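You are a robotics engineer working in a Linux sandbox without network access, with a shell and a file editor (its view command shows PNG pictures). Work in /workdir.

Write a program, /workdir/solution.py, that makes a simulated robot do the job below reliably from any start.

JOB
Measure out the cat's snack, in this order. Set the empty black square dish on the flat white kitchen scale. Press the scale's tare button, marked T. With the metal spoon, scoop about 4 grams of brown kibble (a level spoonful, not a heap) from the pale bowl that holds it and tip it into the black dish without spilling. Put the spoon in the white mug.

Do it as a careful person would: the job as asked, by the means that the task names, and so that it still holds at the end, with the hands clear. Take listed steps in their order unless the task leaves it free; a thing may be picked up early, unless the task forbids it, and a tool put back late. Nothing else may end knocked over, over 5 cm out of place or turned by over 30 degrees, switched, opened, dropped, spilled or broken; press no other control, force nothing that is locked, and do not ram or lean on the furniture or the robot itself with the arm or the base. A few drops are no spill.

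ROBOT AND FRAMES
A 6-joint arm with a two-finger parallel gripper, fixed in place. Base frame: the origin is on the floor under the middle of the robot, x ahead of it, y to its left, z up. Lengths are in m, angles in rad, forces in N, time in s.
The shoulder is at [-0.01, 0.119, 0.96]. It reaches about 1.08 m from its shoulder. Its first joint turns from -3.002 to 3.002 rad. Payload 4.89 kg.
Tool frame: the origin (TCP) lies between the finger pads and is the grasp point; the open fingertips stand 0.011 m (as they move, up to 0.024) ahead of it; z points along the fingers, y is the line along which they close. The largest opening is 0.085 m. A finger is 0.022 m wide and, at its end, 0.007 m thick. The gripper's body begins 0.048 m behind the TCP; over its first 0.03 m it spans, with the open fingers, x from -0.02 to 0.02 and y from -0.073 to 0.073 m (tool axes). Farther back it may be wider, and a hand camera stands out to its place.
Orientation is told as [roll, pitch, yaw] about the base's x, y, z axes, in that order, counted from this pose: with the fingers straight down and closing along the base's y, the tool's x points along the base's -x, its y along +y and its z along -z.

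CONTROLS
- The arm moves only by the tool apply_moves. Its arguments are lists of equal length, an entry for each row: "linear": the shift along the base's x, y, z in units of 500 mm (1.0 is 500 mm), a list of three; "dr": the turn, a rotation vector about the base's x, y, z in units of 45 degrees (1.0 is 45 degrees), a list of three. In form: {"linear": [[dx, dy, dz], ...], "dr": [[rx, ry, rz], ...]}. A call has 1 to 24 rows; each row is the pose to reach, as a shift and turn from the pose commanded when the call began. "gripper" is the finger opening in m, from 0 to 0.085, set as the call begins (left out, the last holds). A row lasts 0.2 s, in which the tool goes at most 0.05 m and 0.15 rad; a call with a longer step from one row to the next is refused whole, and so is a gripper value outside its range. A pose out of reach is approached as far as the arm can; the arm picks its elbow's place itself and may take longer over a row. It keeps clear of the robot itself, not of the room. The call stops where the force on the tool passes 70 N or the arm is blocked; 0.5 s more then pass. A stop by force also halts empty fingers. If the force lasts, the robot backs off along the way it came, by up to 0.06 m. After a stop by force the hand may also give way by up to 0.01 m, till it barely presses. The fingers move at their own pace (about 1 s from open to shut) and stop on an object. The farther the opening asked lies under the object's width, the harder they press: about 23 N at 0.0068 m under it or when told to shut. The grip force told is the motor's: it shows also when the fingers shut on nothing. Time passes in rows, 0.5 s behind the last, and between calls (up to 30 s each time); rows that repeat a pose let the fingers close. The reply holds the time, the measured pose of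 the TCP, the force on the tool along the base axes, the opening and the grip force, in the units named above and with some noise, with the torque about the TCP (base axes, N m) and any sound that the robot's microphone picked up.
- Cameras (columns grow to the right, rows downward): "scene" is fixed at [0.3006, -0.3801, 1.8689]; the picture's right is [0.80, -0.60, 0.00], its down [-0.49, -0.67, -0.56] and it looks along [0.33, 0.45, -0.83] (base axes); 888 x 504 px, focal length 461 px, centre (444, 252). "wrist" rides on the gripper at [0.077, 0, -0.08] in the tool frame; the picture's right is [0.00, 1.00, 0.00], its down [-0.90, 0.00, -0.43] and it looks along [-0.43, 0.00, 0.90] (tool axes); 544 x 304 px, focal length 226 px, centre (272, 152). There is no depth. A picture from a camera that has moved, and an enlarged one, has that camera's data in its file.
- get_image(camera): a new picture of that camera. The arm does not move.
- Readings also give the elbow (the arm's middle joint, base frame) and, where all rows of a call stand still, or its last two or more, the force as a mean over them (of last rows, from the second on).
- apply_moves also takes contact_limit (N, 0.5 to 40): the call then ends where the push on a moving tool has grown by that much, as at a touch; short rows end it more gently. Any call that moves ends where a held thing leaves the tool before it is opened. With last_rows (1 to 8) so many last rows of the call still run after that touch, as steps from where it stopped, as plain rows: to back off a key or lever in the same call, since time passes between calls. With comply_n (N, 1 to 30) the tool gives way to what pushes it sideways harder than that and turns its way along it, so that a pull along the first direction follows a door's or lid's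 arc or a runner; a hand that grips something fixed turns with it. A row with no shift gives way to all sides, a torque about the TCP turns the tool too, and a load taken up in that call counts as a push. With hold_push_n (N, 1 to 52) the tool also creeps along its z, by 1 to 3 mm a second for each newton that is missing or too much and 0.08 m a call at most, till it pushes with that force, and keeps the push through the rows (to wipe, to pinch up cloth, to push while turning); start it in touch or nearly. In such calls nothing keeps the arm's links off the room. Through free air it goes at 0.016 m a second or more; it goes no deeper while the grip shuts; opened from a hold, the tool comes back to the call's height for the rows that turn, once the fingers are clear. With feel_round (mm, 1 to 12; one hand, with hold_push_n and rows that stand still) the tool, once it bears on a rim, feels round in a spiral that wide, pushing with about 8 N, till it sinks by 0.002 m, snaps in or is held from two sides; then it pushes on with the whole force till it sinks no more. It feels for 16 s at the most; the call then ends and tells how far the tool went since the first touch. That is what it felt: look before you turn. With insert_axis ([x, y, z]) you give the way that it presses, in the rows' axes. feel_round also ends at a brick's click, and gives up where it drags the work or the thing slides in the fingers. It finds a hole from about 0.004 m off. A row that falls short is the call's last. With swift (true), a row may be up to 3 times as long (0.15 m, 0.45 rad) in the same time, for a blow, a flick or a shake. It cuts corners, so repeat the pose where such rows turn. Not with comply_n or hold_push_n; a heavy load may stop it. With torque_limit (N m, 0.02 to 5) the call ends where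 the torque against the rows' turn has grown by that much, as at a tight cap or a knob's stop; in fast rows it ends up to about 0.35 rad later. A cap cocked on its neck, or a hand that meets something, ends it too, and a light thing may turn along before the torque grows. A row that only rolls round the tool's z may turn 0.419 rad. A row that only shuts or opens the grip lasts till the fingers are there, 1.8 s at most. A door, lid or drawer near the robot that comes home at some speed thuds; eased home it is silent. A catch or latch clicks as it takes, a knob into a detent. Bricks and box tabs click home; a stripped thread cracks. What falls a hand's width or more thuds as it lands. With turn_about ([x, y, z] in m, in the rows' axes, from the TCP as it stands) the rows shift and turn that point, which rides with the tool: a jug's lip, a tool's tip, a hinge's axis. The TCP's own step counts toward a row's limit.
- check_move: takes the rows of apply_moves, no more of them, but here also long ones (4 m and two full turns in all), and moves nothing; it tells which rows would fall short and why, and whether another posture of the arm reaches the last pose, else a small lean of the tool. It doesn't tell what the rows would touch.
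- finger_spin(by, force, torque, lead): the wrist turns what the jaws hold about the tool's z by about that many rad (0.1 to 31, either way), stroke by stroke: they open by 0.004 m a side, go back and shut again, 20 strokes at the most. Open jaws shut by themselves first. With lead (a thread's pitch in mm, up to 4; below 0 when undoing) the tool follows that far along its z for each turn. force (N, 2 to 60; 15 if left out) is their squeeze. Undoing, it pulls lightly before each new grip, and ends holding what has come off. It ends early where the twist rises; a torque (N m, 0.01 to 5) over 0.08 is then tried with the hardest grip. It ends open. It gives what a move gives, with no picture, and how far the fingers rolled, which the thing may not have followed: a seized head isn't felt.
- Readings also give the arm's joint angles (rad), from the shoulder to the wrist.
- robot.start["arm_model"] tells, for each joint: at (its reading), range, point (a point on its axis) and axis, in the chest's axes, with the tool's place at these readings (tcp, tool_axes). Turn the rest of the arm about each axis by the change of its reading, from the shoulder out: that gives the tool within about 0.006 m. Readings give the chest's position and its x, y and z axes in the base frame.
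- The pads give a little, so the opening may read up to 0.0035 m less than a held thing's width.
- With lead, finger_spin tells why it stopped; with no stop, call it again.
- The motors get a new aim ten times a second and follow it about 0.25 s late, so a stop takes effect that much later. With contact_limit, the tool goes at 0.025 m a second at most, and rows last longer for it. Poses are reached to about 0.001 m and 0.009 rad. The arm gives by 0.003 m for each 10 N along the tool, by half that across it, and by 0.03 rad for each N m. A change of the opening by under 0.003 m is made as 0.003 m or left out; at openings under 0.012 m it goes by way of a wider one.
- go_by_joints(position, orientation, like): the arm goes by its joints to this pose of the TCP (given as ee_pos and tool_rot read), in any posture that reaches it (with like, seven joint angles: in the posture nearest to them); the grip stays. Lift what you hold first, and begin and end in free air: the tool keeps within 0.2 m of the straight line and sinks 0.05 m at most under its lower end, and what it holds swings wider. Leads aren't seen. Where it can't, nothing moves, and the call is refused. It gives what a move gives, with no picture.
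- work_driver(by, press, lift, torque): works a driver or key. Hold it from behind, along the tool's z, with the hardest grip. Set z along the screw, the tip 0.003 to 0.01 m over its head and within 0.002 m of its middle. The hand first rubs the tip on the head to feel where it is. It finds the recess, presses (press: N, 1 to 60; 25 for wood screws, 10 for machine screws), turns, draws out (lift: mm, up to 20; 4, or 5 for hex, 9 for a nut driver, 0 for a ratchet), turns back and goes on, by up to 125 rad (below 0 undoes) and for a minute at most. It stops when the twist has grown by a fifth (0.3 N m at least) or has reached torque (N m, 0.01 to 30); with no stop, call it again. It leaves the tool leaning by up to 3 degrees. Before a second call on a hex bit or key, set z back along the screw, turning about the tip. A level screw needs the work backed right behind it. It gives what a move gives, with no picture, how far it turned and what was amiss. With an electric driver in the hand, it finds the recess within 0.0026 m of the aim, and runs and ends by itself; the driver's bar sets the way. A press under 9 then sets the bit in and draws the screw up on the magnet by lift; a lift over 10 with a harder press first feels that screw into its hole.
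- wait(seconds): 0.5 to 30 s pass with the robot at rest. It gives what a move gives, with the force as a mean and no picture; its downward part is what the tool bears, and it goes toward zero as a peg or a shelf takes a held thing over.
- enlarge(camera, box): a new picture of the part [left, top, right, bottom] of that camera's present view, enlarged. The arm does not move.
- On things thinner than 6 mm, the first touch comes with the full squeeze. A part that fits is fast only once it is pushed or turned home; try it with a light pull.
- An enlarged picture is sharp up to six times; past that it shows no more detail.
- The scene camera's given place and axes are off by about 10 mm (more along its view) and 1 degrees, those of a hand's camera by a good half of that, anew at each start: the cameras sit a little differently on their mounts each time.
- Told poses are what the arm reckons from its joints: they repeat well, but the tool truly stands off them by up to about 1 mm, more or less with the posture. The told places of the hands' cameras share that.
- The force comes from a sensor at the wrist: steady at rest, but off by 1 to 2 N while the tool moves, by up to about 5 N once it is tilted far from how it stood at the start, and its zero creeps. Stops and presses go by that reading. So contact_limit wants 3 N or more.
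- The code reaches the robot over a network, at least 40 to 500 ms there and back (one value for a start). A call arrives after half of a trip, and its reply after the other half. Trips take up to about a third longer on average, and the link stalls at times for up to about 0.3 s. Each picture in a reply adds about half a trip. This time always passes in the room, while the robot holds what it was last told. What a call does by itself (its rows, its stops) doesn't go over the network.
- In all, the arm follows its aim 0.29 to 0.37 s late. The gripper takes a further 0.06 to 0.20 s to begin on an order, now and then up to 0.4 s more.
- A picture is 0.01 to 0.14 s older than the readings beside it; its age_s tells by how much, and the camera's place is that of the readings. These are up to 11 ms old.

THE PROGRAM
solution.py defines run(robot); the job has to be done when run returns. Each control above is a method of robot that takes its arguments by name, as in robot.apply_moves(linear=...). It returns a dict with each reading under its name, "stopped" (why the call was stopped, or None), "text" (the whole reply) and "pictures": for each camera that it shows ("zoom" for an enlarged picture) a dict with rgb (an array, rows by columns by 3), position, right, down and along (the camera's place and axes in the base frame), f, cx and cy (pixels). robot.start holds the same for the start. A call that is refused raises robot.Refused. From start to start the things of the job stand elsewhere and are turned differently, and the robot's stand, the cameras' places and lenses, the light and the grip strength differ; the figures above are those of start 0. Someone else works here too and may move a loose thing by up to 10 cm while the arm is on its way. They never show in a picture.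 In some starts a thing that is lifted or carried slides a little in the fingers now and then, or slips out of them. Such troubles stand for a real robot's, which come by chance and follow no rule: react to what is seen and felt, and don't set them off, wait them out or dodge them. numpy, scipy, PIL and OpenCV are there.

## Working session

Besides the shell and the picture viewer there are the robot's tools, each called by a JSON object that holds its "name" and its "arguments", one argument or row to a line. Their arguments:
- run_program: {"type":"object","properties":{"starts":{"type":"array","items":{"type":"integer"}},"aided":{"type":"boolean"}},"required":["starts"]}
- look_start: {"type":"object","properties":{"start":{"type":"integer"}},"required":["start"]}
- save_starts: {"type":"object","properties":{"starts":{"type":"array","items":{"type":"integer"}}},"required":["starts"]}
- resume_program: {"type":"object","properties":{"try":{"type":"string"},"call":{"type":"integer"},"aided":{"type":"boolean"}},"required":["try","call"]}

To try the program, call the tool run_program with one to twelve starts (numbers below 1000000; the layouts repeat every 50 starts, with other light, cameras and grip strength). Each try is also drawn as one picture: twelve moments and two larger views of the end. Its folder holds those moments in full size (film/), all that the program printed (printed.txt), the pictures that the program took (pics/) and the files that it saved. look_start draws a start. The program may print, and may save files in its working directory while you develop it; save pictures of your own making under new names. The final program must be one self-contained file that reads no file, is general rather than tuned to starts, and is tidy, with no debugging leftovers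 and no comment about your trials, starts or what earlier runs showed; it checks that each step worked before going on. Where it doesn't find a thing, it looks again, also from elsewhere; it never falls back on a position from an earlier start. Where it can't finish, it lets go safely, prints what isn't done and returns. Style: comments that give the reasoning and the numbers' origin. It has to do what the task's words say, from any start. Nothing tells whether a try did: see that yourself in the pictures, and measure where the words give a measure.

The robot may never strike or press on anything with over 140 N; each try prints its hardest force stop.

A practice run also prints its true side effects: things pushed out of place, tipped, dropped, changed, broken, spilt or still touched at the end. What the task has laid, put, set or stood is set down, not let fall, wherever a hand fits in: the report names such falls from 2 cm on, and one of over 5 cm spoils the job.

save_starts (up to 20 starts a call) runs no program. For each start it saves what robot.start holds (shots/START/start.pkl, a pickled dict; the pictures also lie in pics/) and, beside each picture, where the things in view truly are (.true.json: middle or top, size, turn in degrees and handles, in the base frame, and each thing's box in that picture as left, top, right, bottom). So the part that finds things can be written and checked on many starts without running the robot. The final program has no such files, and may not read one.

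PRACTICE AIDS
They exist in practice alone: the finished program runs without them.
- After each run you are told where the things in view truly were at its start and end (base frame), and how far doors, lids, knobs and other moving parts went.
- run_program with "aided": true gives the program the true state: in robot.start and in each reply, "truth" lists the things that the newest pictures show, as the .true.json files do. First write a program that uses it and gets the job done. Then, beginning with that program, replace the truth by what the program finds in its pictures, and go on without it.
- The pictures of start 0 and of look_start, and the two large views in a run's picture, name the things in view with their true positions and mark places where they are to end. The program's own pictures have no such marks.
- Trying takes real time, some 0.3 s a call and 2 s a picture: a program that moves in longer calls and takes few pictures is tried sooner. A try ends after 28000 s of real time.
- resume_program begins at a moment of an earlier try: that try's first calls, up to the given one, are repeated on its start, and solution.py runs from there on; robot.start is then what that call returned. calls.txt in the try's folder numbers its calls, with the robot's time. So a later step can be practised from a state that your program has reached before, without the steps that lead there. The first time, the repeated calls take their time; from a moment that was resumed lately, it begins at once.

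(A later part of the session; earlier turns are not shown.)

{"name": "run_program", "arguments": {
  "starts": [1534,76,18,66,183,333,16,3,1480,1156]
}}

```text
start 1534: the program ran to its end; ended at 468 s after 270 calls; force stops 0; side effects: none; picture: runs/048_start1534/film.png
truly, at the start (base frame, m): feeder dish middle [0.582, -0.127, 0.932], turned 71.0 degrees; kitchen scale pan top [0.668, -0.31, 0.928], turned -90.0 degrees; kitchen scale tare button middle [0.564, -0.365, 0.929], slid to -0.0 (shut 0.0, open 0.002); dessert spoon middle [0.633, 0.365, 0.914], turned -108.0 degrees; cat bowl middle [0.581, 0.066, 0.932], turned 70.0 degrees; mug middle [0.816, 0.274, 0.96], turned -120.0 degrees; kitchen scale middle [0.65, -0.31, 0.919], turned -90.0 degrees; chocolate gift box middle [0.66, -0.54, 0.942], turned -94.0 degrees; microwave door middle [0.798, -0.409, 1.046], turned to 0.0 degrees (shut 0.0, open 100.0)
truly, at the end (base frame, m): feeder dish middle [0.668, -0.309, 0.95], turned 90.0 degrees; kitchen scale pan top [0.668, -0.31, 0.928], turned -90.0 degrees; kitchen scale tare button middle [0.564, -0.365, 0.929], slid to -0.0 (shut 0.0, open 0.002); dessert spoon middle [0.847, 0.286, 0.99], turned -100.0 degrees; cat bowl middle [0.581, 0.066, 0.932], turned 70.0 degrees; mug middle [0.816, 0.274, 0.96], turned -120.0 degrees; kitchen scale middle [0.65, -0.31, 0.919], turned -90.0 degrees; microwave door middle [0.798, -0.409, 1.046], turned to 0.0 degrees (shut 0.0, open 100.0); frother lid middle [0.785, -0.15, 1.098], turned -110.0 degrees; match box middle [0.87, -0.29, 1.184], turned -10.0 degrees; frothing jug middle [0.793, -0.128, 1.022], turned -110.0 degrees; milk frother start button middle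 [0.727, -0.129, 0.941], slid to -0.0 (shut 0.0, open 0.002); chocolate gift box middle [0.66, -0.54, 0.942], turned -94.0 degrees; milk frother middle [0.785, -0.15, 0.939], turned -110.0 degrees; microwave timer dial middle [0.77, -0.639, 1.004], turned to 0.0 degrees (shut 0.0, open 300.0); microwave turntable middle [0.951, -0.418, 0.958], turned to 0.0 degrees (shut 0.0, open 90.0)
truly, parts that move: kitchen scale tare button slides from 0 (shut) to 2 (open) mm: -0 at the start, -0 to 1.2 on the way, -0 at the end; microwave door turns from 0 (shut) to 100 (open) degrees: 0 at the start, 0 to 0 on the way, 0 at the end; kettle lid turns from 0 (shut) to 82 (open) degrees: -0 at the start, -0 to -0 on the way, -0 at the end; milk frother start button slides from 0 (shut) to 2 (open) mm: -0 at the start, -0 to -0 on the way, -0 at the end; washing machine soap drawer slides from 0 (shut) to 200 (open) mm: 0 at the start, 0 to 0 on the way, 0 at the end; microwave power dial turns from 0 (shut) to 180 (open) degrees: 180 at the start, 180 to 180 on the way, 180 at the end; microwave turntable turns from 0 (shut) to 90 (open) degrees: 0 at the start, 0 to 0 on the way, 0 at the end; microwave timer dial turns from 0 (shut) to 300 (open) degrees: 0 at the start, 0 to 0 on the way, 0 at the end
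Looking again: the held thing slipped out.
Looking again: the held thing slipped out.
Done: the scale shows 4 g, and the spoon is in the mug.
counts [np.float64(6.0), np.float64(11.5), np.float64(7.5), np.float64(7.5), np.float64(7.0), np.float64(9.5), np.float64(7.5), np.float64(3.0), np.float64(2.0)]

start 76: the program ran to its end; ended at 240 s after 143 calls; force stops 0; side effects: none; picture: runs/048_start76/film.png
truly, at the start (base frame, m): feeder dish middle [0.552, -0.081, 0.932], turned -42.0 degrees; kitchen scale pan top [0.618, -0.31, 0.928], turned -90.0 degrees; kitchen scale tare button middle [0.514, -0.365, 0.929], slid to -0.0 (shut 0.0, open 0.002); dessert spoon middle [0.638, 0.323, 0.914], turned -164.0 degrees; cat bowl middle [0.555, 0.119, 0.932], turned -39.0 degrees; mug middle [0.766, 0.274, 0.96], turned -120.0 degrees; frother lid middle [0.735, -0.15, 1.098], turned -110.0 degrees; kitchen scale middle [0.6, -0.31, 0.919], turned -90.0 degrees; match box middle [0.82, -0.29, 1.184], turned -10.0 degrees
truly, at the end (base frame, m): feeder dish middle [0.618, -0.308, 0.95], turned 0.0 degrees; kitchen scale pan top [0.618, -0.31, 0.928], turned -90.0 degrees; kitchen scale tare button middle [0.514, -0.365, 0.929], slid to -0.0 (shut 0.0, open 0.002); dessert spoon middle [0.793, 0.281, 0.992], turned 62.0 degrees; cat bowl middle [0.555, 0.119, 0.932], turned -39.0 degrees; mug middle [0.766, 0.274, 0.96], turned -120.0 degrees; kitchen scale middle [0.6, -0.31, 0.919], turned -90.0 degrees; microwave door middle [0.748, -0.409, 1.046], turned to 0.0 degrees (shut 0.0, open 100.0); frother lid middle [0.735, -0.15, 1.098], turned -110.0 degrees; match box middle [0.82, -0.29, 1.184], turned -10.0 degrees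; frothing jug middle [0.743, -0.128, 1.022], turned -110.0 degrees; milk frother start button middle [0.677, -0.129, 0.941], slid to -0.0 (shut 0.0, open 0.002); chocolate gift box middle [0.61, -0.54, 0.942], turned -94.0 degrees; milk frother middle [0.735, -0.15, 0.939], turned -110.0 degrees; microwave power dial middle [0.72, -0.638, 1.097], turned to 180.0 degrees (shut 0.0, open 180.0); microwave timer dial middle [0.72, -0.638, 1.004], turned to 0.0 degrees (shut 0.0, open 300.0)
truly, parts that move: kitchen scale tare button slides from 0 (shut) to 2 (open) mm: -0 at the start, -0 to 1 on the way, -0 at the end; kettle lid turns from 0 (shut) to 82 (open) degrees: -0 at the start, -0 to -0 on the way, -0 at the end; kettle switch turns from 0 (shut) to 14 (open) degrees: 0 at the start, 0 to 0 on the way, 0 at the end; milk frother start button slides from 0 (shut) to 2 (open) mm: -0 at the start, -0 to -0 on the way, -0 at the end; microwave door turns from 0 (shut) to 100 (open) degrees: 0 at the start, 0 to 0 on the way, 0 at the end; microwave power dial turns from 0 (shut) to 180 (open) degrees: 180 at the start, 180 to 180 on the way, 180 at the end; microwave timer dial turns from 0 (shut) to 300 (open) degrees: 0 at the start, 0 to 0 on the way, 0 at the end; microwave turntable turns from 0 (shut) to 90 (open) degrees: 0 at the start, 0 to 0 on the way, 0 at the end
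Looking again: the dish is not where it was.
Done: the scale shows 4 g, and the spoon is in the mug.
counts [np.float64(9.5), np.float64(8.5)]

start 18: the program ran to its end; ended at 199 s after 118 calls; force stops 0; side effects: none; picture: runs/048_start18/film.png
truly, at the start (base frame, m): feeder dish middle [0.577, -0.032, 0.932], turned -22.0 degrees; kitchen scale pan top [0.668, -0.26, 0.928], turned -90.0 degrees; kitchen scale tare button middle [0.564, -0.315, 0.929], slid to -0.0 (shut 0.0, open 0.002); dessert spoon middle [0.63, 0.27, 0.914], turned -90.0 degrees; cat bowl middle [0.576, 0.166, 0.932], turned -7.0 degrees; mug middle [0.816, 0.324, 0.96], turned -120.0 degrees
truly, at the end (base frame, m): feeder dish middle [0.669, -0.26, 0.95], turned 0.0 degrees; kitchen scale pan top [0.668, -0.26, 0.928], turned -90.0 degrees; kitchen scale tare button middle [0.564, -0.315, 0.929], slid to -0.0 (shut 0.0, open 0.002); dessert spoon middle [0.844, 0.331, 0.992], turned 61.0 degrees; cat bowl middle [0.576, 0.165, 0.932], turned -7.0 degrees; mug middle [0.816, 0.324, 0.96], turned -120.0 degrees; kitchen scale middle [0.65, -0.26, 0.919], turned -90.0 degrees; microwave door middle [0.798, -0.359, 1.046], turned to 0.0 degrees (shut 0.0, open 100.0); frother lid middle [0.785, -0.1, 1.098], turned -110.0 degrees; match box middle [0.87, -0.24, 1.184], turned -10.0 degrees; frothing jug middle [0.793, -0.078, 1.022], turned -110.0 degrees; milk frother start button middle [0.727, -0.079, 0.941], slid to -0.0 (shut 0.0, open 0.002); chocolate gift box middle [0.66, -0.49, 0.942], turned -94.0 degrees; milk frother middle [0.785, -0.1, 0.939], turned -110.0 degrees; microwave power dial middle [0.77, -0.589, 1.097], turned to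 180.0 degrees (shut 0.0, open 180.0); microwave timer dial middle [0.77, -0.589, 1.004], turned to 0.0 degrees (shut 0.0, open 300.0)
truly, parts that move: kitchen scale tare button slides from 0 (shut) to 2 (open) mm: -0 at the start, -0 to 1.6 on the way, -0 at the end; kettle lid turns from 0 (shut) to 82 (open) degrees: -0 at the start, -0 to -0 on the way, -0 at the end; milk frother start button slides from 0 (shut) to 2 (open) mm: -0 at the start, -0 to -0 on the way, -0 at the end; washing machine program dial turns from 0 (shut) to 315 (open) degrees: 0 at the start, 0 to 0 on the way, 0 at the end; microwave door turns from 0 (shut) to 100 (open) degrees: 0 at the start, 0 to 0 on the way, 0 at the end; microwave power dial turns from 0 (shut) to 180 (open) degrees: 180 at the start, 180 to 180 on the way, 180 at the end; microwave timer dial turns from 0 (shut) to 300 (open) degrees: 0 at the start, 0 to 0 on the way, 0 at the end; washing machine power button slides from 0 (shut) to 2 (open) mm: -0 at the start, -0 to -0 on the way, -0 at the end
Done: the scale shows 4 g, and the spoon is in the mug.
counts [np.float64(9.0)]

start 66: the program ran to its end; ended at 416 s after 232 calls; force stops 0; side effects: none; picture: runs/048_start66/film.png
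truly, at the start (base frame, m): feeder dish middle [0.612, -0.144, 0.932], turned 100.0 degrees; kitchen scale pan top [0.668, -0.31, 0.928], turned -90.0 degrees; kitchen scale tare button middle [0.564, -0.365, 0.929], slid to -0.0 (shut 0.0, open 0.002); dessert spoon middle [0.577, 0.384, 0.914], turned -35.0 degrees; cat bowl middle [0.629, 0.04, 0.932], turned -96.0 degrees; mug middle [0.816, 0.274, 0.96], turned -120.0 degrees
truly, at the end (base frame, m): feeder dish middle [0.67, -0.31, 0.95], turned 90.0 degrees; kitchen scale pan top [0.668, -0.31, 0.928], turned -90.0 degrees; kitchen scale tare button middle [0.564, -0.365, 0.929], slid to -0.0 (shut 0.0, open 0.002); dessert spoon middle [0.843, 0.28, 0.992], turned 61.0 degrees; cat bowl middle [0.629, 0.04, 0.932], turned -96.0 degrees; mug middle [0.816, 0.274, 0.96], turned -120.0 degrees; kitchen scale middle [0.65, -0.31, 0.919], turned -90.0 degrees; microwave door middle [0.798, -0.409, 1.046], turned to 0.0 degrees (shut 0.0, open 100.0); frother lid middle [0.785, -0.15, 1.098], turned -110.0 degrees; match box middle [0.87, -0.29, 1.184], turned -10.0 degrees; frothing jug middle [0.793, -0.128, 1.022], turned -110.0 degrees; milk frother start button middle [0.727, -0.129, 0.941], slid to -0.0 (shut 0.0, open 0.002); chocolate gift box middle [0.66, -0.54, 0.942], turned -94.0 degrees; milk frother middle [0.785, -0.15, 0.939], turned -110.0 degrees; microwave power dial middle [0.77, -0.639, 1.097], turned to 180.0 degrees (shut 0.0, open 180.0); microwave timer dial middle [0.77, -0.639, 1.004], turned to 0.0 degrees (shut 0.0, open 300.0)
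truly, parts that move: kitchen scale tare button slides from 0 (shut) to 2 (open) mm: -0 at the start, -0 to 1.5 on the way, -0 at the end; kettle lid turns from 0 (shut) to 82 (open) degrees: -0 at the start, -0 to -0 on the way, -0 at the end; milk frother start button slides from 0 (shut) to 2 (open) mm: -0 at the start, -0 to -0 on the way, -0 at the end; washing machine soap drawer slides from 0 (shut) to 200 (open) mm: 0 at the start, 0 to 0 on the way, 0 at the end; microwave door turns from 0 (shut) to 100 (open) degrees: 0 at the start, 0 to 0 on the way, 0 at the end; microwave power dial turns from 0 (shut) to 180 (open) degrees: 180 at the start, 180 to 180 on the way, 180 at the end; washing machine program dial turns from 0 (shut) to 315 (open) degrees: 0 at the start, 0 to 0 on the way, 0 at the end; microwave turntable turns from 0 (shut) to 90 (open) degrees: 0 at the start, 0 to 0 on the way, 0 at the end
Looking again: the spoon did not come to rest on the bowl.
Looking again: the held thing slipped out.
Done: the scale shows 4 g, and the spoon is in the mug.
counts [np.float64(8.5), 1.0, 1.0]

start 183: the program ran to its end; ended at 405 s after 216 calls; force stops 0; side effects: none; picture: runs/048_start183/film.png
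truly, at the start (base frame, m): feeder dish middle [0.519, 0.327, 0.932], turned -106.0 degrees; kitchen scale pan top [0.692, 0.253, 0.928], turned -45.0 degrees; dessert spoon middle [0.221, 0.671, 0.914], turned -151.0 degrees; cat bowl middle [0.393, 0.426, 0.932], turned 134.0 degrees; mug middle [0.383, 0.77, 0.96], turned -75.0 degrees; kettle lid middle [0.53, 0.697, 1.125], turned to -0.0 degrees (shut 0.0, open 82.0); frother lid middle [0.661, 0.449, 1.098], turned -65.0 degrees; kettle middle [0.503, 0.702, 1.024], turned 170.0 degrees; milk frother start button middle [0.605, 0.423, 0.941], slid to -0.0 (shut 0.0, open 0.002); frothing jug middle [0.651, 0.47, 1.022], turned -65.0 degrees
truly, at the end (base frame, m): feeder dish middle [0.69, 0.253, 0.95], turned -135.0 degrees; kitchen scale pan top [0.692, 0.253, 0.928], turned -45.0 degrees; kitchen scale tare button middle [0.657, 0.141, 0.929], slid to -0.0 (shut 0.0, open 0.002); dessert spoon middle [0.397, 0.795, 0.992], turned 113.0 degrees; cat bowl middle [0.393, 0.426, 0.932], turned 134.0 degrees; mug middle [0.383, 0.77, 0.96], turned -75.0 degrees; kitchen scale middle [0.679, 0.24, 0.919], turned -45.0 degrees; microwave door middle [0.853, 0.275, 1.046], turned to 0.0 degrees (shut 0.0, open 100.0); frother lid middle [0.661, 0.449, 1.098], turned -65.0 degrees; match box middle [0.82, 0.41, 1.184], turned 35.0 degrees; frothing jug middle [0.651, 0.47, 1.022], turned -65.0 degrees; milk frother start button middle [0.605, 0.423, 0.941], slid to -0.0 (shut 0.0, open 0.002); chocolate gift box middle [0.849, 0.085, 0.942], turned -49.0 degrees; milk frother middle [0.661, 0.449, 0.939], turned -65.0 degrees; microwave power dial middle [0.996, 0.093, 1.097], turned to 180.0 degrees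 (shut 0.0, open 180.0); microwave timer dial middle [0.996, 0.093, 1.004], turned to 0.0 degrees (shut 0.0, open 300.0)
truly, parts that move: kettle lid turns from 0 (shut) to 82 (open) degrees: -0 at the start, -0 to -0 on the way, -0 at the end; milk frother start button slides from 0 (shut) to 2 (open) mm: -0 at the start, -0 to -0 on the way, -0 at the end; washing machine soap drawer slides from 0 (shut) to 200 (open) mm: 0 at the start, 0 to 0 on the way, 0 at the end; microwave door turns from 0 (shut) to 100 (open) degrees: 0 at the start, 0 to 0 on the way, 0 at the end; microwave power dial turns from 0 (shut) to 180 (open) degrees: 180 at the start, 180 to 180 on the way, 180 at the end; kitchen scale tare button slides from 0 (shut) to 2 (open) mm: -0 at the start, -0 to 0.9 on the way, -0 at the end; microwave timer dial turns from 0 (shut) to 300 (open) degrees: 0 at the start, 0 to 0 on the way, 0 at the end; microwave turntable turns from 0 (shut) to 90 (open) degrees: 0 at the start, 0 to 0 on the way, 0 at the end
Done: the scale shows 4 g, and the spoon is in the mug.
counts [np.float64(10.5), np.float64(10.5), np.float64(5.0), np.float64(9.5), np.float64(9.5), np.float64(9.5), np.float64(5.0), np.float64(13.5), np.float64(11.5), np.float64(10.5), np.float64(8.5)]

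start 333: the program ran to its end; ended at 265 s after 146 calls; force stops 0; side effects: none; picture: runs/048_start333/film.png
truly, at the start (base frame, m): feeder dish middle [0.519, 0.327, 0.932], turned -106.0 degrees; kitchen scale pan top [0.691, 0.253, 0.928], turned -45.0 degrees; kitchen scale tare button middle [0.657, 0.141, 0.929], slid to -0.0 (shut 0.0, open 0.002); dessert spoon middle [0.221, 0.672, 0.914], turned -151.0 degrees; cat bowl middle [0.393, 0.426, 0.932], turned 134.0 degrees; mug middle [0.383, 0.771, 0.96], turned -75.0 degrees
truly, at the end (base frame, m): feeder dish middle [0.691, 0.254, 0.95], turned -135.0 degrees; kitchen scale pan top [0.691, 0.253, 0.928], turned -45.0 degrees; kitchen scale tare button middle [0.657, 0.141, 0.929], slid to -0.0 (shut 0.0, open 0.002); dessert spoon middle [0.396, 0.801, 0.995], turned 41.0 degrees; cat bowl middle [0.393, 0.426, 0.932], turned 134.0 degrees; mug middle [0.383, 0.771, 0.96], turned -75.0 degrees; kitchen scale middle [0.679, 0.241, 0.919], turned -45.0 degrees; microwave door middle [0.853, 0.276, 1.046], turned to 0.0 degrees (shut 0.0, open 100.0); frother lid middle [0.661, 0.449, 1.098], turned -65.0 degrees; match box middle [0.82, 0.41, 1.184], turned 35.0 degrees; frothing jug middle [0.651, 0.47, 1.022], turned -65.0 degrees; milk frother start button middle [0.605, 0.423, 0.941], slid to -0.0 (shut 0.0, open 0.002); chocolate gift box middle [0.848, 0.085, 0.942], turned -49.0 degrees; milk frother middle [0.661, 0.449, 0.939], turned -65.0 degrees; microwave power dial middle [0.996, 0.094, 1.097], turned to 180.0 degrees (shut 0.0, open 180.0); microwave timer dial middle [0.996, 0.094, 1.004], turned to 0.0 degrees (shut 0.0, open 300.0)
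truly, parts that move: kitchen scale tare button slides from 0 (shut) to 2 (open) mm: -0 at the start, -0 to 1.2 on the way, -0 at the end; kettle lid turns from 0 (shut) to 82 (open) degrees: -0 at the start, -0 to -0 on the way, -0 at the end; milk frother start button slides from 0 (shut) to 2 (open) mm: -0 at the start, -0 to -0 on the way, -0 at the end; washing machine soap drawer slides from 0 (shut) to 200 (open) mm: 0 at the start, 0 to 0 on the way, 0 at the end; microwave door turns from 0 (shut) to 100 (open) degrees: 0 at the start, 0 to 0 on the way, 0 at the end; microwave power dial turns from 0 (shut) to 180 (open) degrees: 180 at the start, 180 to 180 on the way, 180 at the end; microwave turntable turns from 0 (shut) to 90 (open) degrees: 0 at the start, 0 to 0 on the way, 0 at the end; microwave timer dial turns from 0 (shut) to 300 (open) degrees: 0 at the start, 0 to 0 on the way, 0 at the end
Done: the scale shows 4 g, and the spoon is in the mug.
counts [np.float64(5.0), np.float64(9.5), np.float64(8.5)]

start 16: the program ran to its end; ended at 368 s after 179 calls; force stops 0; side effects: none; picture: runs/048_start16/film.png
truly, at the start (base frame, m): feeder dish middle [0.612, -0.144, 0.932], turned 100.0 degrees; kitchen scale pan top [0.668, -0.31, 0.928], turned -90.0 degrees; kitchen scale tare button middle [0.564, -0.365, 0.929], slid to -0.0 (shut 0.0, open 0.002); dessert spoon middle [0.577, 0.384, 0.914], turned -35.0 degrees; cat bowl middle [0.629, 0.04, 0.932], turned -96.0 degrees; mug middle [0.816, 0.274, 0.96], turned -120.0 degrees
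truly, at the end (base frame, m): feeder dish middle [0.669, -0.309, 0.95], turned 90.0 degrees; kitchen scale pan top [0.668, -0.31, 0.928], turned -90.0 degrees; kitchen scale tare button middle [0.564, -0.365, 0.929], slid to -0.0 (shut 0.0, open 0.002); cat bowl middle [0.629, 0.04, 0.932], turned -96.0 degrees; mug middle [0.816, 0.274, 0.96], turned -120.0 degrees; kitchen scale middle [0.65, -0.31, 0.919], turned -90.0 degrees; microwave door middle [0.798, -0.409, 1.046], turned to 0.0 degrees (shut 0.0, open 100.0); frother lid middle [0.785, -0.15, 1.098], turned -110.0 degrees; match box middle [0.87, -0.29, 1.184], turned -10.0 degrees; frothing jug middle [0.793, -0.128, 1.022], turned -110.0 degrees; milk frother start button middle [0.727, -0.129, 0.941], slid to -0.0 (shut 0.0, open 0.002); chocolate gift box middle [0.66, -0.54, 0.942], turned -94.0 degrees; milk frother middle [0.785, -0.15, 0.939], turned -110.0 degrees; microwave power dial middle [0.77, -0.639, 1.097], turned to 180.0 degrees (shut 0.0, open 180.0); microwave timer dial middle [0.77, -0.639, 1.004], turned to 0.0 degrees (shut 0.0, open 300.0); washing machine power button middle [0.566, -0.27, 0.748], slid to -0.0 (shut 0.0, open 0.002)
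truly, parts that move: kitchen scale tare button slides from 0 (shut) to 2 (open) mm: -0 at the start, -0 to 1.3 on the way, -0 at the end; kettle lid turns from 0 (shut) to 82 (open) degrees: -0 at the start, -0 to -0 on the way, -0 at the end; milk frother start button slides from 0 (shut) to 2 (open) mm: -0 at the start, -0 to -0 on the way, -0 at the end; washing machine soap drawer slides from 0 (shut) to 200 (open) mm: 0 at the start, 0 to 0 on the way, 0 at the end; microwave door turns from 0 (shut) to 100 (open) degrees: 0 at the start, 0 to 0 on the way, 0 at the end; washing machine power button slides from 0 (shut) to 2 (open) mm: -0 at the start, -0 to -0 on the way, -0 at the end; microwave power dial turns from 0 (shut) to 180 (open) degrees: 180 at the start, 180 to 180 on the way, 180 at the end; washing machine program dial turns from 0 (shut) to 315 (open) degrees: 0 at the start, 0 to 0 on the way, 0 at the end
Looking again: the spoon has swung down in the fingers.
Done: the scale shows 4 g, and the spoon is in the mug.
counts [np.float64(6.0), np.float64(9.5), np.float64(8.5)]

start 3: the program ran to its end; ended at 212 s after 117 calls; force stops 0; side effects: none; picture: runs/048_start3/film.png
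truly, at the start (base frame, m): feeder dish middle [0.564, -0.173, 0.932], turned -32.0 degrees; kitchen scale pan top [0.618, -0.36, 0.928], turned -90.0 degrees; kitchen scale tare button middle [0.514, -0.415, 0.929], slid to -0.0 (shut 0.0, open 0.002); dessert spoon middle [0.567, 0.205, 0.914], turned 126.0 degrees; cat bowl middle [0.526, 0.029, 0.932], turned -101.0 degrees; mug middle [0.766, 0.224, 0.96], turned -120.0 degrees; frother lid middle [0.735, -0.2, 1.098], turned -110.0 degrees; frothing jug middle [0.743, -0.178, 1.022], turned -110.0 degrees; milk frother start button middle [0.677, -0.179, 0.941], slid to -0.0 (shut 0.0, open 0.002); kitchen scale middle [0.6, -0.36, 0.919], turned -90.0 degrees; match box middle [0.82, -0.34, 1.184], turned -10.0 degrees; milk frother middle [0.735, -0.2, 0.939], turned -110.0 degrees; microwave door middle [0.748, -0.459, 1.046], turned to 0.0 degrees (shut 0.0, open 100.0); kettle lid middle [0.818, 0.068, 1.125], turned to -0.0 degrees (shut 0.0, open 82.0)
truly, at the end (base frame, m): feeder dish middle [0.619, -0.359, 0.95], turned 0.0 degrees; kitchen scale pan top [0.618, -0.36, 0.928], turned -90.0 degrees; kitchen scale tare button middle [0.514, -0.415, 0.929], slid to -0.0 (shut 0.0, open 0.002); dessert spoon middle [0.797, 0.237, 0.995], turned -13.0 degrees; cat bowl middle [0.526, 0.029, 0.932], turned -101.0 degrees; mug middle [0.766, 0.224, 0.96], turned -120.0 degrees; kitchen scale middle [0.6, -0.36, 0.919], turned -90.0 degrees; microwave door middle [0.748, -0.459, 1.046], turned to 0.0 degrees (shut 0.0, open 100.0); frother lid middle [0.735, -0.2, 1.098], turned -110.0 degrees; match box middle [0.82, -0.34, 1.184], turned -10.0 degrees; frothing jug middle [0.743, -0.178, 1.022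], turned -110.0 degrees; milk frother start button middle [0.677, -0.179, 0.941], slid to -0.0 (shut 0.0, open 0.002); chocolate gift box middle [0.61, -0.59, 0.942], turned -94.0 degrees; milk frother middle [0.735, -0.2, 0.939], turned -110.0 degrees; microwave timer dial middle [0.72, -0.688, 1.004], turned to 0.0 degrees (shut 0.0, open 300.0); popcorn bag middle [0.93, -0.497, 1.212]
truly, parts that move: kitchen scale tare button slides from 0 (shut) to 2 (open) mm: -0 at the start, -0 to 1.5 on the way, -0 at the end; milk frother start button slides from 0 (shut) to 2 (open) mm: -0 at the start, -0 to -0 on the way, -0 at the end; microwave door turns from 0 (shut) to 100 (open) degrees: 0 at the start, 0 to 0 on the way, 0 at the end; kettle lid turns from 0 (shut) to 82 (open) degrees: -0 at the start, -0 to -0 on the way, -0 at the end; kettle switch turns from 0 (shut) to 14 (open) degrees: 0 at the start, 0 to 0 on the way, 0 at the end; washing machine soap drawer slides from 0 (shut) to 200 (open) mm: 0 at the start, 0 to 0 on the way, 0 at the end; washing machine program dial turns from 0 (shut) to 315 (open) degrees: 0 at the start, 0 to 0 on the way, 0 at the end; microwave turntable turns from 0 (shut) to 90 (open) degrees: 0 at the start, 0 to 0 on the way, 0 at the end
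Done: the scale shows 4 g, and the spoon is in the mug.
counts [np.float64(9.0)]

start 1480: the program ran to its end; ended at 1249 s after 635 calls; force stops 0; side effects: none; picture: runs/048_start1480/film.png
truly, at the start (base frame, m): feeder dish middle [0.536, -0.079, 0.932], turned -29.0 degrees; kitchen scale pan top [0.618, -0.31, 0.928], turned -90.0 degrees; kitchen scale tare button middle [0.514, -0.365, 0.929], slid to -0.0 (shut 0.0, open 0.002); dessert spoon middle [0.567, 0.366, 0.914], turned -128.0 degrees; cat bowl middle [0.578, 0.111, 0.932], turned -104.0 degrees; mug middle [0.766, 0.274, 0.96], turned -120.0 degrees; frother lid middle [0.735, -0.15, 1.098], turned -110.0 degrees
truly, at the end (base frame, m): feeder dish middle [0.618, -0.31, 0.95], turned 0.0 degrees; dessert spoon middle [0.577, 0.284, 0.914], turned 180.0 degrees; cat bowl middle [0.578, 0.11, 0.932], turned -104.0 degrees; mug middle [0.766, 0.274, 0.96], turned -120.0 degrees; small tray middle [0.785, 0.31, 0.916], turned -85.0 degrees; kettle middle [0.802, 0.141, 1.024], turned 125.0 degrees; kettle lid middle [0.818, 0.118, 1.125], turned to -0.0 degrees (shut 0.0, open 82.0); kettle switch middle [0.868, 0.216, 0.948], turned to 0.0 degrees (shut 0.0, open 14.0); kettle base middle [0.82, 0.115, 0.921], turned 125.0 degrees; kitchen roll middle [0.975, 0.385, 1.025], turned -90.0 degrees; milk frother start button middle [0.677, -0.129, 0.941], slid to -0.0 (shut 0.0, open 0.002); dish brush middle [0.81, 0.61, 0.928], turned -20.0 degrees; frothing jug middle [0.743, -0.128, 1.022], turned -110.0 degrees
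truly, parts that move: kitchen scale tare button slides from 0 (shut) to 2 (open) mm: -0 at the start, -0 to 1.1 on the way, -0 at the end; kettle lid turns from 0 (shut) to 82 (open) degrees: -0 at the start, -0 to -0 on the way, -0 at the end; kettle switch turns from 0 (shut) to 14 (open) degrees: 0 at the start, 0 to 0 on the way, 0 at the end; milk frother start button slides from 0 (shut) to 2 (open) mm: -0 at the start, -0 to -0 on the way, -0 at the end; microwave door turns from 0 (shut) to 100 (open) degrees: 0 at the start, 0 to 0 on the way, 0 at the end; microwave power dial turns from 0 (shut) to 180 (open) degrees: 180 at the start, 180 to 180 on the way, 180 at the end; microwave timer dial turns from 0 (shut) to 300 (open) degrees: 0 at the start, 0 to 0 on the way, 0 at the end; microwave turntable turns from 0 (shut) to 90 (open) degrees: 0 at the start, 0 to 0 on the way, 0 at the end
Looking again: the held thing slipped out.
Looking again: the spoon does not stay put in the fingers.
Looking again: the spoon does not stay put in the fingers.
Looking again: the spoon is not where it was.
Looking again: the spoon does not stay put in the fingers.
Looking again: the spoon does not stay put in the fingers.
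Looking again: the spoon does not stay put in the fingers.
Looking again: the spoon does not stay put in the fingers.
Looking again: the spoon does not stay put in the fingers.
Looking again: the held thing slipped out.
Looking again: the held thing slipped out.
Looking again: the spoon does not stay put in the fingers.
Looking again: the spoon does not stay put in the fingers.
Looking again: the held thing slipped out.
Looking again: the spoon does not stay put in the fingers.
Looking again: the spoon does not stay put in the fingers.
Stopping: too many setbacks.
Not done: measuring out 4 g of kibble; putting the spoon in the mug. The scale last showed 0 g.
counts [np.float64(11.5), np.float64(12.5)]

start 1156: the program ran to its end; ended at 260 s after 147 calls; force stops 0; side effects: none; picture: runs/048_start1156/film.png
truly, at the start (base frame, m): feeder dish middle [0.586, -0.148, 0.932], turned 92.0 degrees; kitchen scale pan top [0.668, -0.31, 0.928], turned -90.0 degrees; kitchen scale tare button middle [0.564, -0.365, 0.929], slid to -0.0 (shut 0.0, open 0.002); dessert spoon middle [0.687, 0.199, 0.914], turned 2.0 degrees; cat bowl middle [0.578, 0.032, 0.932], turned -1.0 degrees; mug middle [0.816, 0.274, 0.96], turned -120.0 degrees
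truly, at the end (base frame, m): feeder dish middle [0.669, -0.31, 0.95], turned 90.0 degrees; kitchen scale pan top [0.668, -0.31, 0.928], turned -90.0 degrees; kitchen scale tare button middle [0.564, -0.365, 0.929], slid to -0.0 (shut 0.0, open 0.002); dessert spoon middle [0.843, 0.28, 0.992], turned 61.0 degrees; cat bowl middle [0.578, 0.032, 0.932], turned -1.0 degrees; mug middle [0.816, 0.274, 0.96], turned -120.0 degrees; kitchen scale middle [0.65, -0.31, 0.919], turned -90.0 degrees; microwave door middle [0.798, -0.409, 1.046], turned to 0.0 degrees (shut 0.0, open 100.0); frother lid middle [0.785, -0.15, 1.098], turned -110.0 degrees; match box middle [0.87, -0.29, 1.184], turned -10.0 degrees; frothing jug middle [0.793, -0.128, 1.022], turned -110.0 degrees; milk frother start button middle [0.727, -0.129, 0.941], slid to -0.0 (shut 0.0, open 0.002); chocolate gift box middle [0.66, -0.54, 0.942], turned -94.0 degrees; milk frother middle [0.785, -0.15, 0.939], turned -110.0 degrees; microwave power dial middle [0.77, -0.638, 1.097], turned to 180.0 degrees (shut 0.0, open 180.0); microwave timer dial middle [0.77, -0.638, 1.004], turned to 0.0 degrees (shut 0.0, open 300.0)
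truly, parts that move: kitchen scale tare button slides from 0 (shut) to 2 (open) mm: -0 at the start, -0 to 0.9 on the way, -0 at the end; kettle lid turns from 0 (shut) to 82 (open) degrees: -0 at the start, -0 to -0 on the way, -0 at the end; milk frother start button slides from 0 (shut) to 2 (open) mm: -0 at the start, -0 to -0 on the way, -0 at the end; washing machine soap drawer slides from 0 (shut) to 200 (open) mm: 0 at the start, 0 to 0 on the way, 0 at the end; microwave door turns from 0 (shut) to 100 (open) degrees: 0 at the start, 0 to 0 on the way, 0 at the end; microwave power dial turns from 0 (shut) to 180 (open) degrees: 180 at the start, 180 to 180 on the way, 180 at the end; microwave turntable turns from 0 (shut) to 90 (open) degrees: 0 at the start, 0 to 0 on the way, 0 at the end; microwave timer dial turns from 0 (shut) to 300 (open) degrees: 0 at the start, 0 to 0 on the way, 0 at the end
Done: the scale shows 4 g, and the spoon is in the mug.
counts [np.float64(6.0), np.float64(4.0), np.float64(8.5)]
```

```bash
cd /workdir && wc -l src/*.py && cat runs/048_start1480/trace.txt | head -200
```

```text
   79 src/a_head.py
  281 src/b_view.py
  134 src/c_scale.py
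  175 src/d_things.py
  241 src/f_hand.py
  652 src/g_job.py
 1562 total
  10.4 read_display -> 0
  32.8 get_bearings -> None
  32.8 [ 0.0021  0.0015 -0.02    0.0044  0.0075 -0.0108] facing 0.1 (0.5130 -0.3113 0.9287 h0.1 s0.89) {'dish': ['[0.5347, -0.0818, 0.9107]', '[0.534, -0.0791, 0.9107]'], 'bowl': ['[0.5767, 0.1105, 0.9107]', '[0.5756, 0.1095, 0.9107]'], 'spoon': ['[0.567, 0.3648, 0.9107]'], 'mug': ['[0.7742, 0.2883, 0.9107]']}
  39.9 spot dish 0.15 -> (0.5349 -0.0805 0.9107 h61.1 s1.00)
  43.3 spot bowl 0.15 -> (0.5764 0.1098 0.9107 h-0.0 s1.00)
  48.6 confirm dish -> (0.5358 -0.0808 0.9107 h61.1 s1.00)
  54.8 shut_on 0.0012 0.008 -> True
  54.8   opening 0.0029 [ 0.49342052 -0.05699235  0.9491    ]
  60.7 scale_stands -> True
  65.6    stop: stopped in row 17: touch [ 0.5693 -0.3107  0.967 ] [ 0.2 -0.1  0.2]
  74.0 scale_stands -> True
  76.9 spot dish 0.15 -> (0.6155 -0.3116 0.9287 h-0.3 s1.00)
  82.9 scale_stands -> True
  86.6    stop: stopped in row 11: touch [ 0.5133 -0.3655  0.9532] [-0.3  0.1  2.7]
  90.5 scale_stands -> True
  90.5 read_display -> 0
  90.5 tare -> None
  95.5 spot bowl 0.15 -> (0.5766 0.1100 0.9107 h-0.0 s1.00)
  99.1 spot mug 0.15 -> (0.7745 0.2887 0.9107 h-0.0 s0.66)
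 102.6 spot spoon 0.15 -> (0.5670 0.3647 0.9107 h322.0 s1.00)
 115.5 confirm spoon -> (0.5675 0.3646 0.9107 h322.0 s1.00)
 119.5    stop: stopped in row 6: touchs [0.5792 0.3559 0.9341] [0.3 0.2 1. ]
 122.1 shut_on 0.005 0.015 -> True
 122.1   opening 0.0087 [0.57969878 0.355087   0.9345    ]
 122.1 seat err 0.0 slide [0. 0. 0.] open 0.0087 False NOFIT
 128.0    stop: stopped in row 11: the held thing left the tool; the commanded pose is now the measured on [0.5672 0.3558 0.9467] [-0.1  0.1  0.4]
 131.5 free_hand -> None
 137.0 spot dish 0.15 -> (0.6152 -0.3117 0.9287 h-0.2 s1.00)
 141.5 spot bowl 0.15 -> (0.5765 0.1099 0.9107 h-0.0 s1.00)
 145.2 spot mug 0.15 -> (0.7744 0.2883 0.9107 h0.0 s0.64)
 154.2 propped None None
 154.2 take_spoon_off_bowl -> False
 159.4 spot spoon 0.15 -> (0.5654 0.3761 0.9107 h270.1 s0.93)
 161.6 spot spoon 0.04 -> (0.5651 0.3764 0.9107 h270.0 s0.92)
 172.9 confirm spoon -> (0.5651 0.3767 0.9107 h270.0 s0.92)
 176.9    stop: stopped in row 7: touchs [0.5644 0.3623 0.934 ] [-0.3 -0.6  1.2]
 179.7 shut_on 0.005 0.015 -> True
 179.7   opening 0.0087 [0.56470777 0.36150804 0.9344    ]
 179.7 seat err 0.0 slide [0. 0. 0.] open 0.0087 False NOFIT
 190.7    stop: stopped in row 11: touch [0.5767 0.2174 0.9612] [-0.4  0.5  0.3]
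 197.2 shut_on 0.005 0.015 -> True
 197.2   opening 0.0087 [0.57731456 0.22379021 0.95      ]
 197.2 seat err 0.0 slide [0. 0. 0.] open 0.0087 False NOFIT
 199.5 regrip -> None
 202.0 bowl in place (0.5770 0.1101 0.9107 h0.0 s0.99)
 202.0 seat err 0.0 slide [0. 0. 0.] open 0.0087 False NOFIT
 210.4    stop: stopped in row 20: touch [0.5764 0.2777 0.9368] [ 0.2 -0.4  0.9]
 214.3 free_hand -> None
 219.3 spot dish 0.15 -> (0.6155 -0.3116 0.9287 h-0.3 s1.00)
 223.8 spot bowl 0.15 -> (0.5765 0.1102 0.9107 h-0.0 s1.00)
 227.5 spot mug 0.15 -> (0.7745 0.2885 0.9107 h-0.0 s0.66)
 236.5 propped None None
 236.5 take_spoon_off_bowl -> False
 241.1 spot spoon 0.15 -> (0.5752 0.2831 0.9107 h269.3 s1.00)
 252.6 confirm spoon -> (0.5754 0.2832 0.9107 h269.3 s1.00)
 256.6    stop: stopped in row 6: touchs [0.5749 0.2686 0.9342] [-0.1 -0.3  1. ]
 259.4 shut_on 0.005 0.015 -> True
 259.4   opening 0.0087 [0.5751763  0.26779326 0.9346    ]
 259.4 seat err 0.0 slide [0. 0. 0.] open 0.0087 False NOFIT
 269.4    stop: stopped in row 9: touchs [0.576  0.2179 0.9645] [0.  0.3 0.3]
 275.8 shut_on 0.005 0.015 -> True
 275.8   opening 0.0087 [0.57681456 0.22379092 0.9509    ]
 275.8 seat err 0.0 slide [0. 0. 0.] open 0.0087 False NOFIT
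 278.1 regrip -> None
 280.7 bowl in place (0.5771 0.1099 0.9107 h-0.0 s1.00)
 280.7 seat err 4.5 slide [-2.8  0.1  0. ] open 0.0087 True 
 294.3 scoop 0.003 -> 11.5
 301.8 bowl in place (0.5770 0.1092 0.9107 h0.0 s0.99)
 301.8 seat err 4.5 slide [-2.8  0.1  0.8] open 0.0087 True 
 315.3 scoop 0.00748404255319149 -> 12.5
 322.7 bowl in place (0.5769 0.1085 0.9107 h-0.0 s0.99)
 322.7 seat err 4.5 slide [-6.8  0.1  0.2] open 0.0084 False 
 327.7    stop: stopped in row 6: touchs [0.5766 0.0938 0.9687] [ 0.3 -0.1 -0.4]
 333.6 shut_on 0.005 0.015 -> True
 333.6   opening 0.0087 [0.57684156 0.10049076 0.9661    ]
 333.6 seat err 0.0 slide [0. 0. 0.] open 0.0087 False NOFIT
 335.9 regrip -> None
 338.1 bowl in place (0.5769 0.1083 0.9107 h-0.0 s0.98)
 338.1 seat err 0.0 slide [0. 0. 0.] open 0.0087 False NOFIT
 346.4    stop: stopped in row 20: touch [0.5769 0.276  0.9367] [ 0.5 -0.3  1. ]
 350.3 free_hand -> None
 355.2 spot dish 0.15 -> (0.6155 -0.3116 0.9287 h-0.2 s1.00)
 360.0 spot bowl 0.15 -> (0.5764 0.1084 0.9107 h-0.0 s1.00)
 363.7 spot mug 0.15 -> (0.7745 0.2888 0.9107 h-0.0 s0.62)
 372.6 propped None None
 372.6 take_spoon_off_bowl -> False
 377.3 spot spoon 0.15 -> (0.5729 0.2819 0.9107 h267.5 s1.00)
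 392.9 free_hand -> None
 397.9 spot dish 0.15 -> (0.6154 -0.3114 0.9287 h-0.1 s1.00)
 402.4 spot bowl 0.15 -> (0.5766 0.1083 0.9107 h-0.0 s1.00)
 406.1 spot mug 0.15 -> (0.7743 0.2885 0.9107 h-0.0 s0.62)
 415.2 propped None None
 415.2 take_spoon_off_bowl -> False
 419.8 spot spoon 0.15 -> (0.5077 0.3500 0.9107 h266.1 s0.98)
 422.9 spot spoon 0.04 -> (0.5073 0.3501 0.9107 h266.0 s0.99)
 434.1 confirm spoon -> (0.5078 0.3499 0.9107 h266.0 s0.99)
 438.0    stop: stopped in row 6: touchs [0.5062 0.335  0.9339] [-0.7  0.   1.1]
 440.6 shut_on 0.005 0.015 -> True
 440.6   opening 0.0087 [0.50656953 0.33428958 0.9343    ]
 440.6 seat err 0.0 slide [0. 0. 0.] open 0.0087 False NOFIT
 451.8    stop: stopped in row 9: touchs [0.5766 0.2164 0.9656] [0.1 0.3 1.1]
 458.3 shut_on 0.005 0.015 -> True
 458.3   opening 0.0087 [0.57671203 0.22199106 0.9506    ]
 458.3 seat err 0.0 slide [0. 0. 0.] open 0.0087 False NOFIT
 460.6 regrip -> None
 463.1 bowl in place (0.5769 0.1085 0.9107 h-0.0 s1.00)
 463.1 seat err 0.0 slide [0. 0. 0.] open 0.0087 False NOFIT
 471.4    stop: stopped in row 20: touch [0.5764 0.2757 0.9368] [-0.6  0.1  1.3]
 474.9 free_hand -> None
 479.9 spot dish 0.15 -> (0.6152 -0.3116 0.9287 h-0.3 s1.00)
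 484.4 spot bowl 0.15 -> (0.5766 0.1083 0.9107 h-0.0 s1.00)
 488.1 spot mug 0.15 -> (0.7746 0.2885 0.9107 h-0.0 s0.61)
 497.2 propped None None
 497.2 take_spoon_off_bowl -> False
 501.8 spot spoon 0.15 -> (0.5775 0.2846 0.9107 h270.7 s1.00)
 513.3 confirm spoon -> (0.5779 0.2848 0.9107 h270.7 s1.00)
 517.3    stop: stopped in row 6: touchs [0.5775 0.2698 0.9341] [-0.1 -0.3  1.7]
 519.8 shut_on 0.005 0.015 -> True
 519.8   opening 0.0087 [0.57777798 0.26898961 0.9344    ]
 519.8 seat err 0.0 slide [0. 0. 0.] open 0.0087 False NOFIT
 529.9    stop: stopped in row 8: touchs [0.5763 0.2159 0.9648] [0.9 0.2 1.5]
 536.4 shut_on 0.005 0.015 -> True
 536.4   opening 0.0091 [0.57661246 0.2222912  0.9502    ]
 536.4 seat err 0.0 slide [0. 0. 0.] open 0.0091 False NOFIT
 538.7 regrip -> None
 541.3 bowl in place (0.5771 0.1086 0.9107 h0.0 s1.00)
 541.3 seat err 0.0 slide [0. 0. 0.] open 0.0091 False NOFIT
 549.6    stop: stopped in row 20: touch [0.5769 0.2762 0.9366] [0.1 0.  0.6]
 553.1 free_hand -> None
 558.1 spot dish 0.15 -> (0.6149 -0.3115 0.9287 h-0.1 s1.00)
 562.6 spot bowl 0.15 -> (0.5767 0.1084 0.9107 h-0.0 s1.00)
 566.3 spot mug 0.15 -> (0.7742 0.2884 0.9107 h-0.0 s0.63)
 575.2 propped None None
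 575.2 take_spoon_off_bowl -> False
 579.9 spot spoon 0.15 -> (0.5763 0.2809 0.9107 h270.0 s0.99)
 591.5 confirm spoon -> (0.5765 0.2811 0.9107 h270.0 s0.99)
 595.5    stop: stopped in row 7: touchs [0.5766 0.2663 0.934 ] [-0.3 -0.2  1.5]
 598.3 shut_on 0.005 0.015 -> True
 598.3   opening 0.0087 [0.57697307 0.26549073 0.9343    ]
 598.3 seat err 0.0 slide [0. 0. 0.] open 0.0087 False NOFIT
 608.4    stop: stopped in row 9: touchs [0.5767 0.2161 0.9646] [0.4 0.6 0.6]
 615.2 shut_on 0.005 0.015 -> True
 615.2   opening 0.0091 [0.57641246 0.22229148 0.9506    ]
 615.2 seat err 0.0 slide [0. 0. 0.] open 0.0091 False NOFIT
 617.5 regrip -> None
 620.1 bowl in place (0.5770 0.1084 0.9107 h-0.0 s1.00)
 620.1 seat err 0.0 slide [0. 0. 0.] open 0.0091 False NOFIT
 628.4    stop: stopped in row 20: touch [0.5764 0.276  0.9368] [ 0.5 -0.1  1.2]
 632.0 free_hand -> None
 637.0 spot dish 0.15 -> (0.6152 -0.3118 0.9287 h-0.4 s0.98)
 641.5 spot bowl 0.15 -> (0.5766 0.1086 0.9107 h-0.0 s1.00)
 645.2 spot mug 0.15 -> (0.7747 0.2882 0.9107 h0.0 s0.67)
 654.3 propped None None
 654.3 take_spoon_off_bowl -> False
 659.0 spot spoon 0.15 -> (0.5756 0.2839 0.9107 h269.9 s1.00)
 670.3 confirm spoon -> (0.5757 0.2844 0.9107 h269.9 s1.00)
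 674.3    stop: stopped in row 6: touchs [0.5748 0.2699 0.934 ] [ 0.  -0.5  0.4]
 676.5 shut_on 0.005 0.015 -> True
 676.5   opening 0.0087 [0.57527812 0.26909312 0.9344    ]
 676.5 seat err 0.0 slide [0. 0. 0.] open 0.0087 False NOFIT
 686.4    stop: stopped in row 8: touchs [0.5764 0.2158 0.9662] [0.3 0.2 0.6]
 693.1 shut_on 0.005 0.015 -> True
 693.1   opening 0.0087 [0.57711189 0.2218905  0.9506    ]
 693.1 seat err 0.0 slide [0. 0. 0.] open 0.0087 False NOFIT
 695.4 regrip -> None
 697.9 bowl in place (0.5769 0.1083 0.9107 h0.0 s1.00)
 697.9 seat err 0.0 slide [0. 0. 0.] open 0.0087 False NOFIT
 706.3    stop: stopped in row 21: touch [0.5768 0.2761 0.9368] [-0.4  0.5  1.1]
 710.2 free_hand -> None
 715.2 spot dish 0.15 -> (0.6154 -0.3114 0.9287 h-0.0 s1.00)
 719.8 spot bowl 0.15 -> (0.5767 0.1084 0.9107 h-0.0 s1.00)
 723.4 spot mug 0.15 -> (0.7741 0.2885 0.9107 h-0.0 s0.63)
 732.4 propped None None
 732.4 take_spoon_off_bowl -> False
 736.9 spot spoon 0.15 -> (0.5757 0.2898 0.9107 h269.6 s0.99)
 748.6 confirm spoon -> (0.5759 0.2900 0.9107 h269.6 s0.99)
 752.6    stop: stopped in row 6: touchs [0.5756 0.2753 0.934 ] [-0.4 -0.5  1.8]
 754.8 shut_on 0.005 0.015 -> True
 754.8   opening 0.0087 [0.5758857  0.27449227 0.9343    ]
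 754.8 seat err 0.0 slide [0. 0. 0.] open 0.0087 False NOFIT
 764.8    stop: stopped in row 8: touchs [0.5759 0.2161 0.9658] [-0.1 -0.8  0.4]
 771.3 shut_on 0.005 0.015 -> True
 771.3   opening 0.0087 [0.57561133 0.2214926  0.9508    ]
 771.3 seat err 0.0 slide [0. 0. 0.] open 0.0087 False NOFIT
 773.6 regrip -> None
 776.1 bowl in place (0.5770 0.1084 0.9107 h-0.0 s0.97)
 776.1 seat err 0.0 slide [0. 0. 0.] open 0.0087 False NOFIT
 784.5    stop: stopped in row 20: touch [0.5766 0.2759 0.9367] [ 0.2 -0.6  1.5]
 788.0 free_hand -> None
 793.0 spot dish 0.15 -> (0.6154 -0.3115 0.9287 h-0.2 s0.99)
 797.6 spot bowl 0.15 -> (0.5768 0.1083 0.9107 h-0.0 s1.00)
 801.3 spot mug 0.15 -> (0.7741 0.2882 0.9107 h-0.0 s0.66)
 810.3 propped None None
 810.3 take_spoon_off_bowl -> False
 814.8 spot spoon 0.15 -> (0.5749 0.2861 0.9107 h269.0 s1.00)
 825.8 confirm spoon -> (0.5751 0.2859 0.9107 h269.0 s1.00)
 829.8    stop: stopped in row 7: touchs [0.5741 0.2714 0.9339] [ 0.2 -0.3  1.3]
 832.0 shut_on 0.005 0.015 -> True
 832.0   opening 0.0087 [0.57458022 0.2705941  0.9343    ]
 832.0 seat err 0.0 slide [0. 0. 0.] open 0.0087 False NOFIT
```

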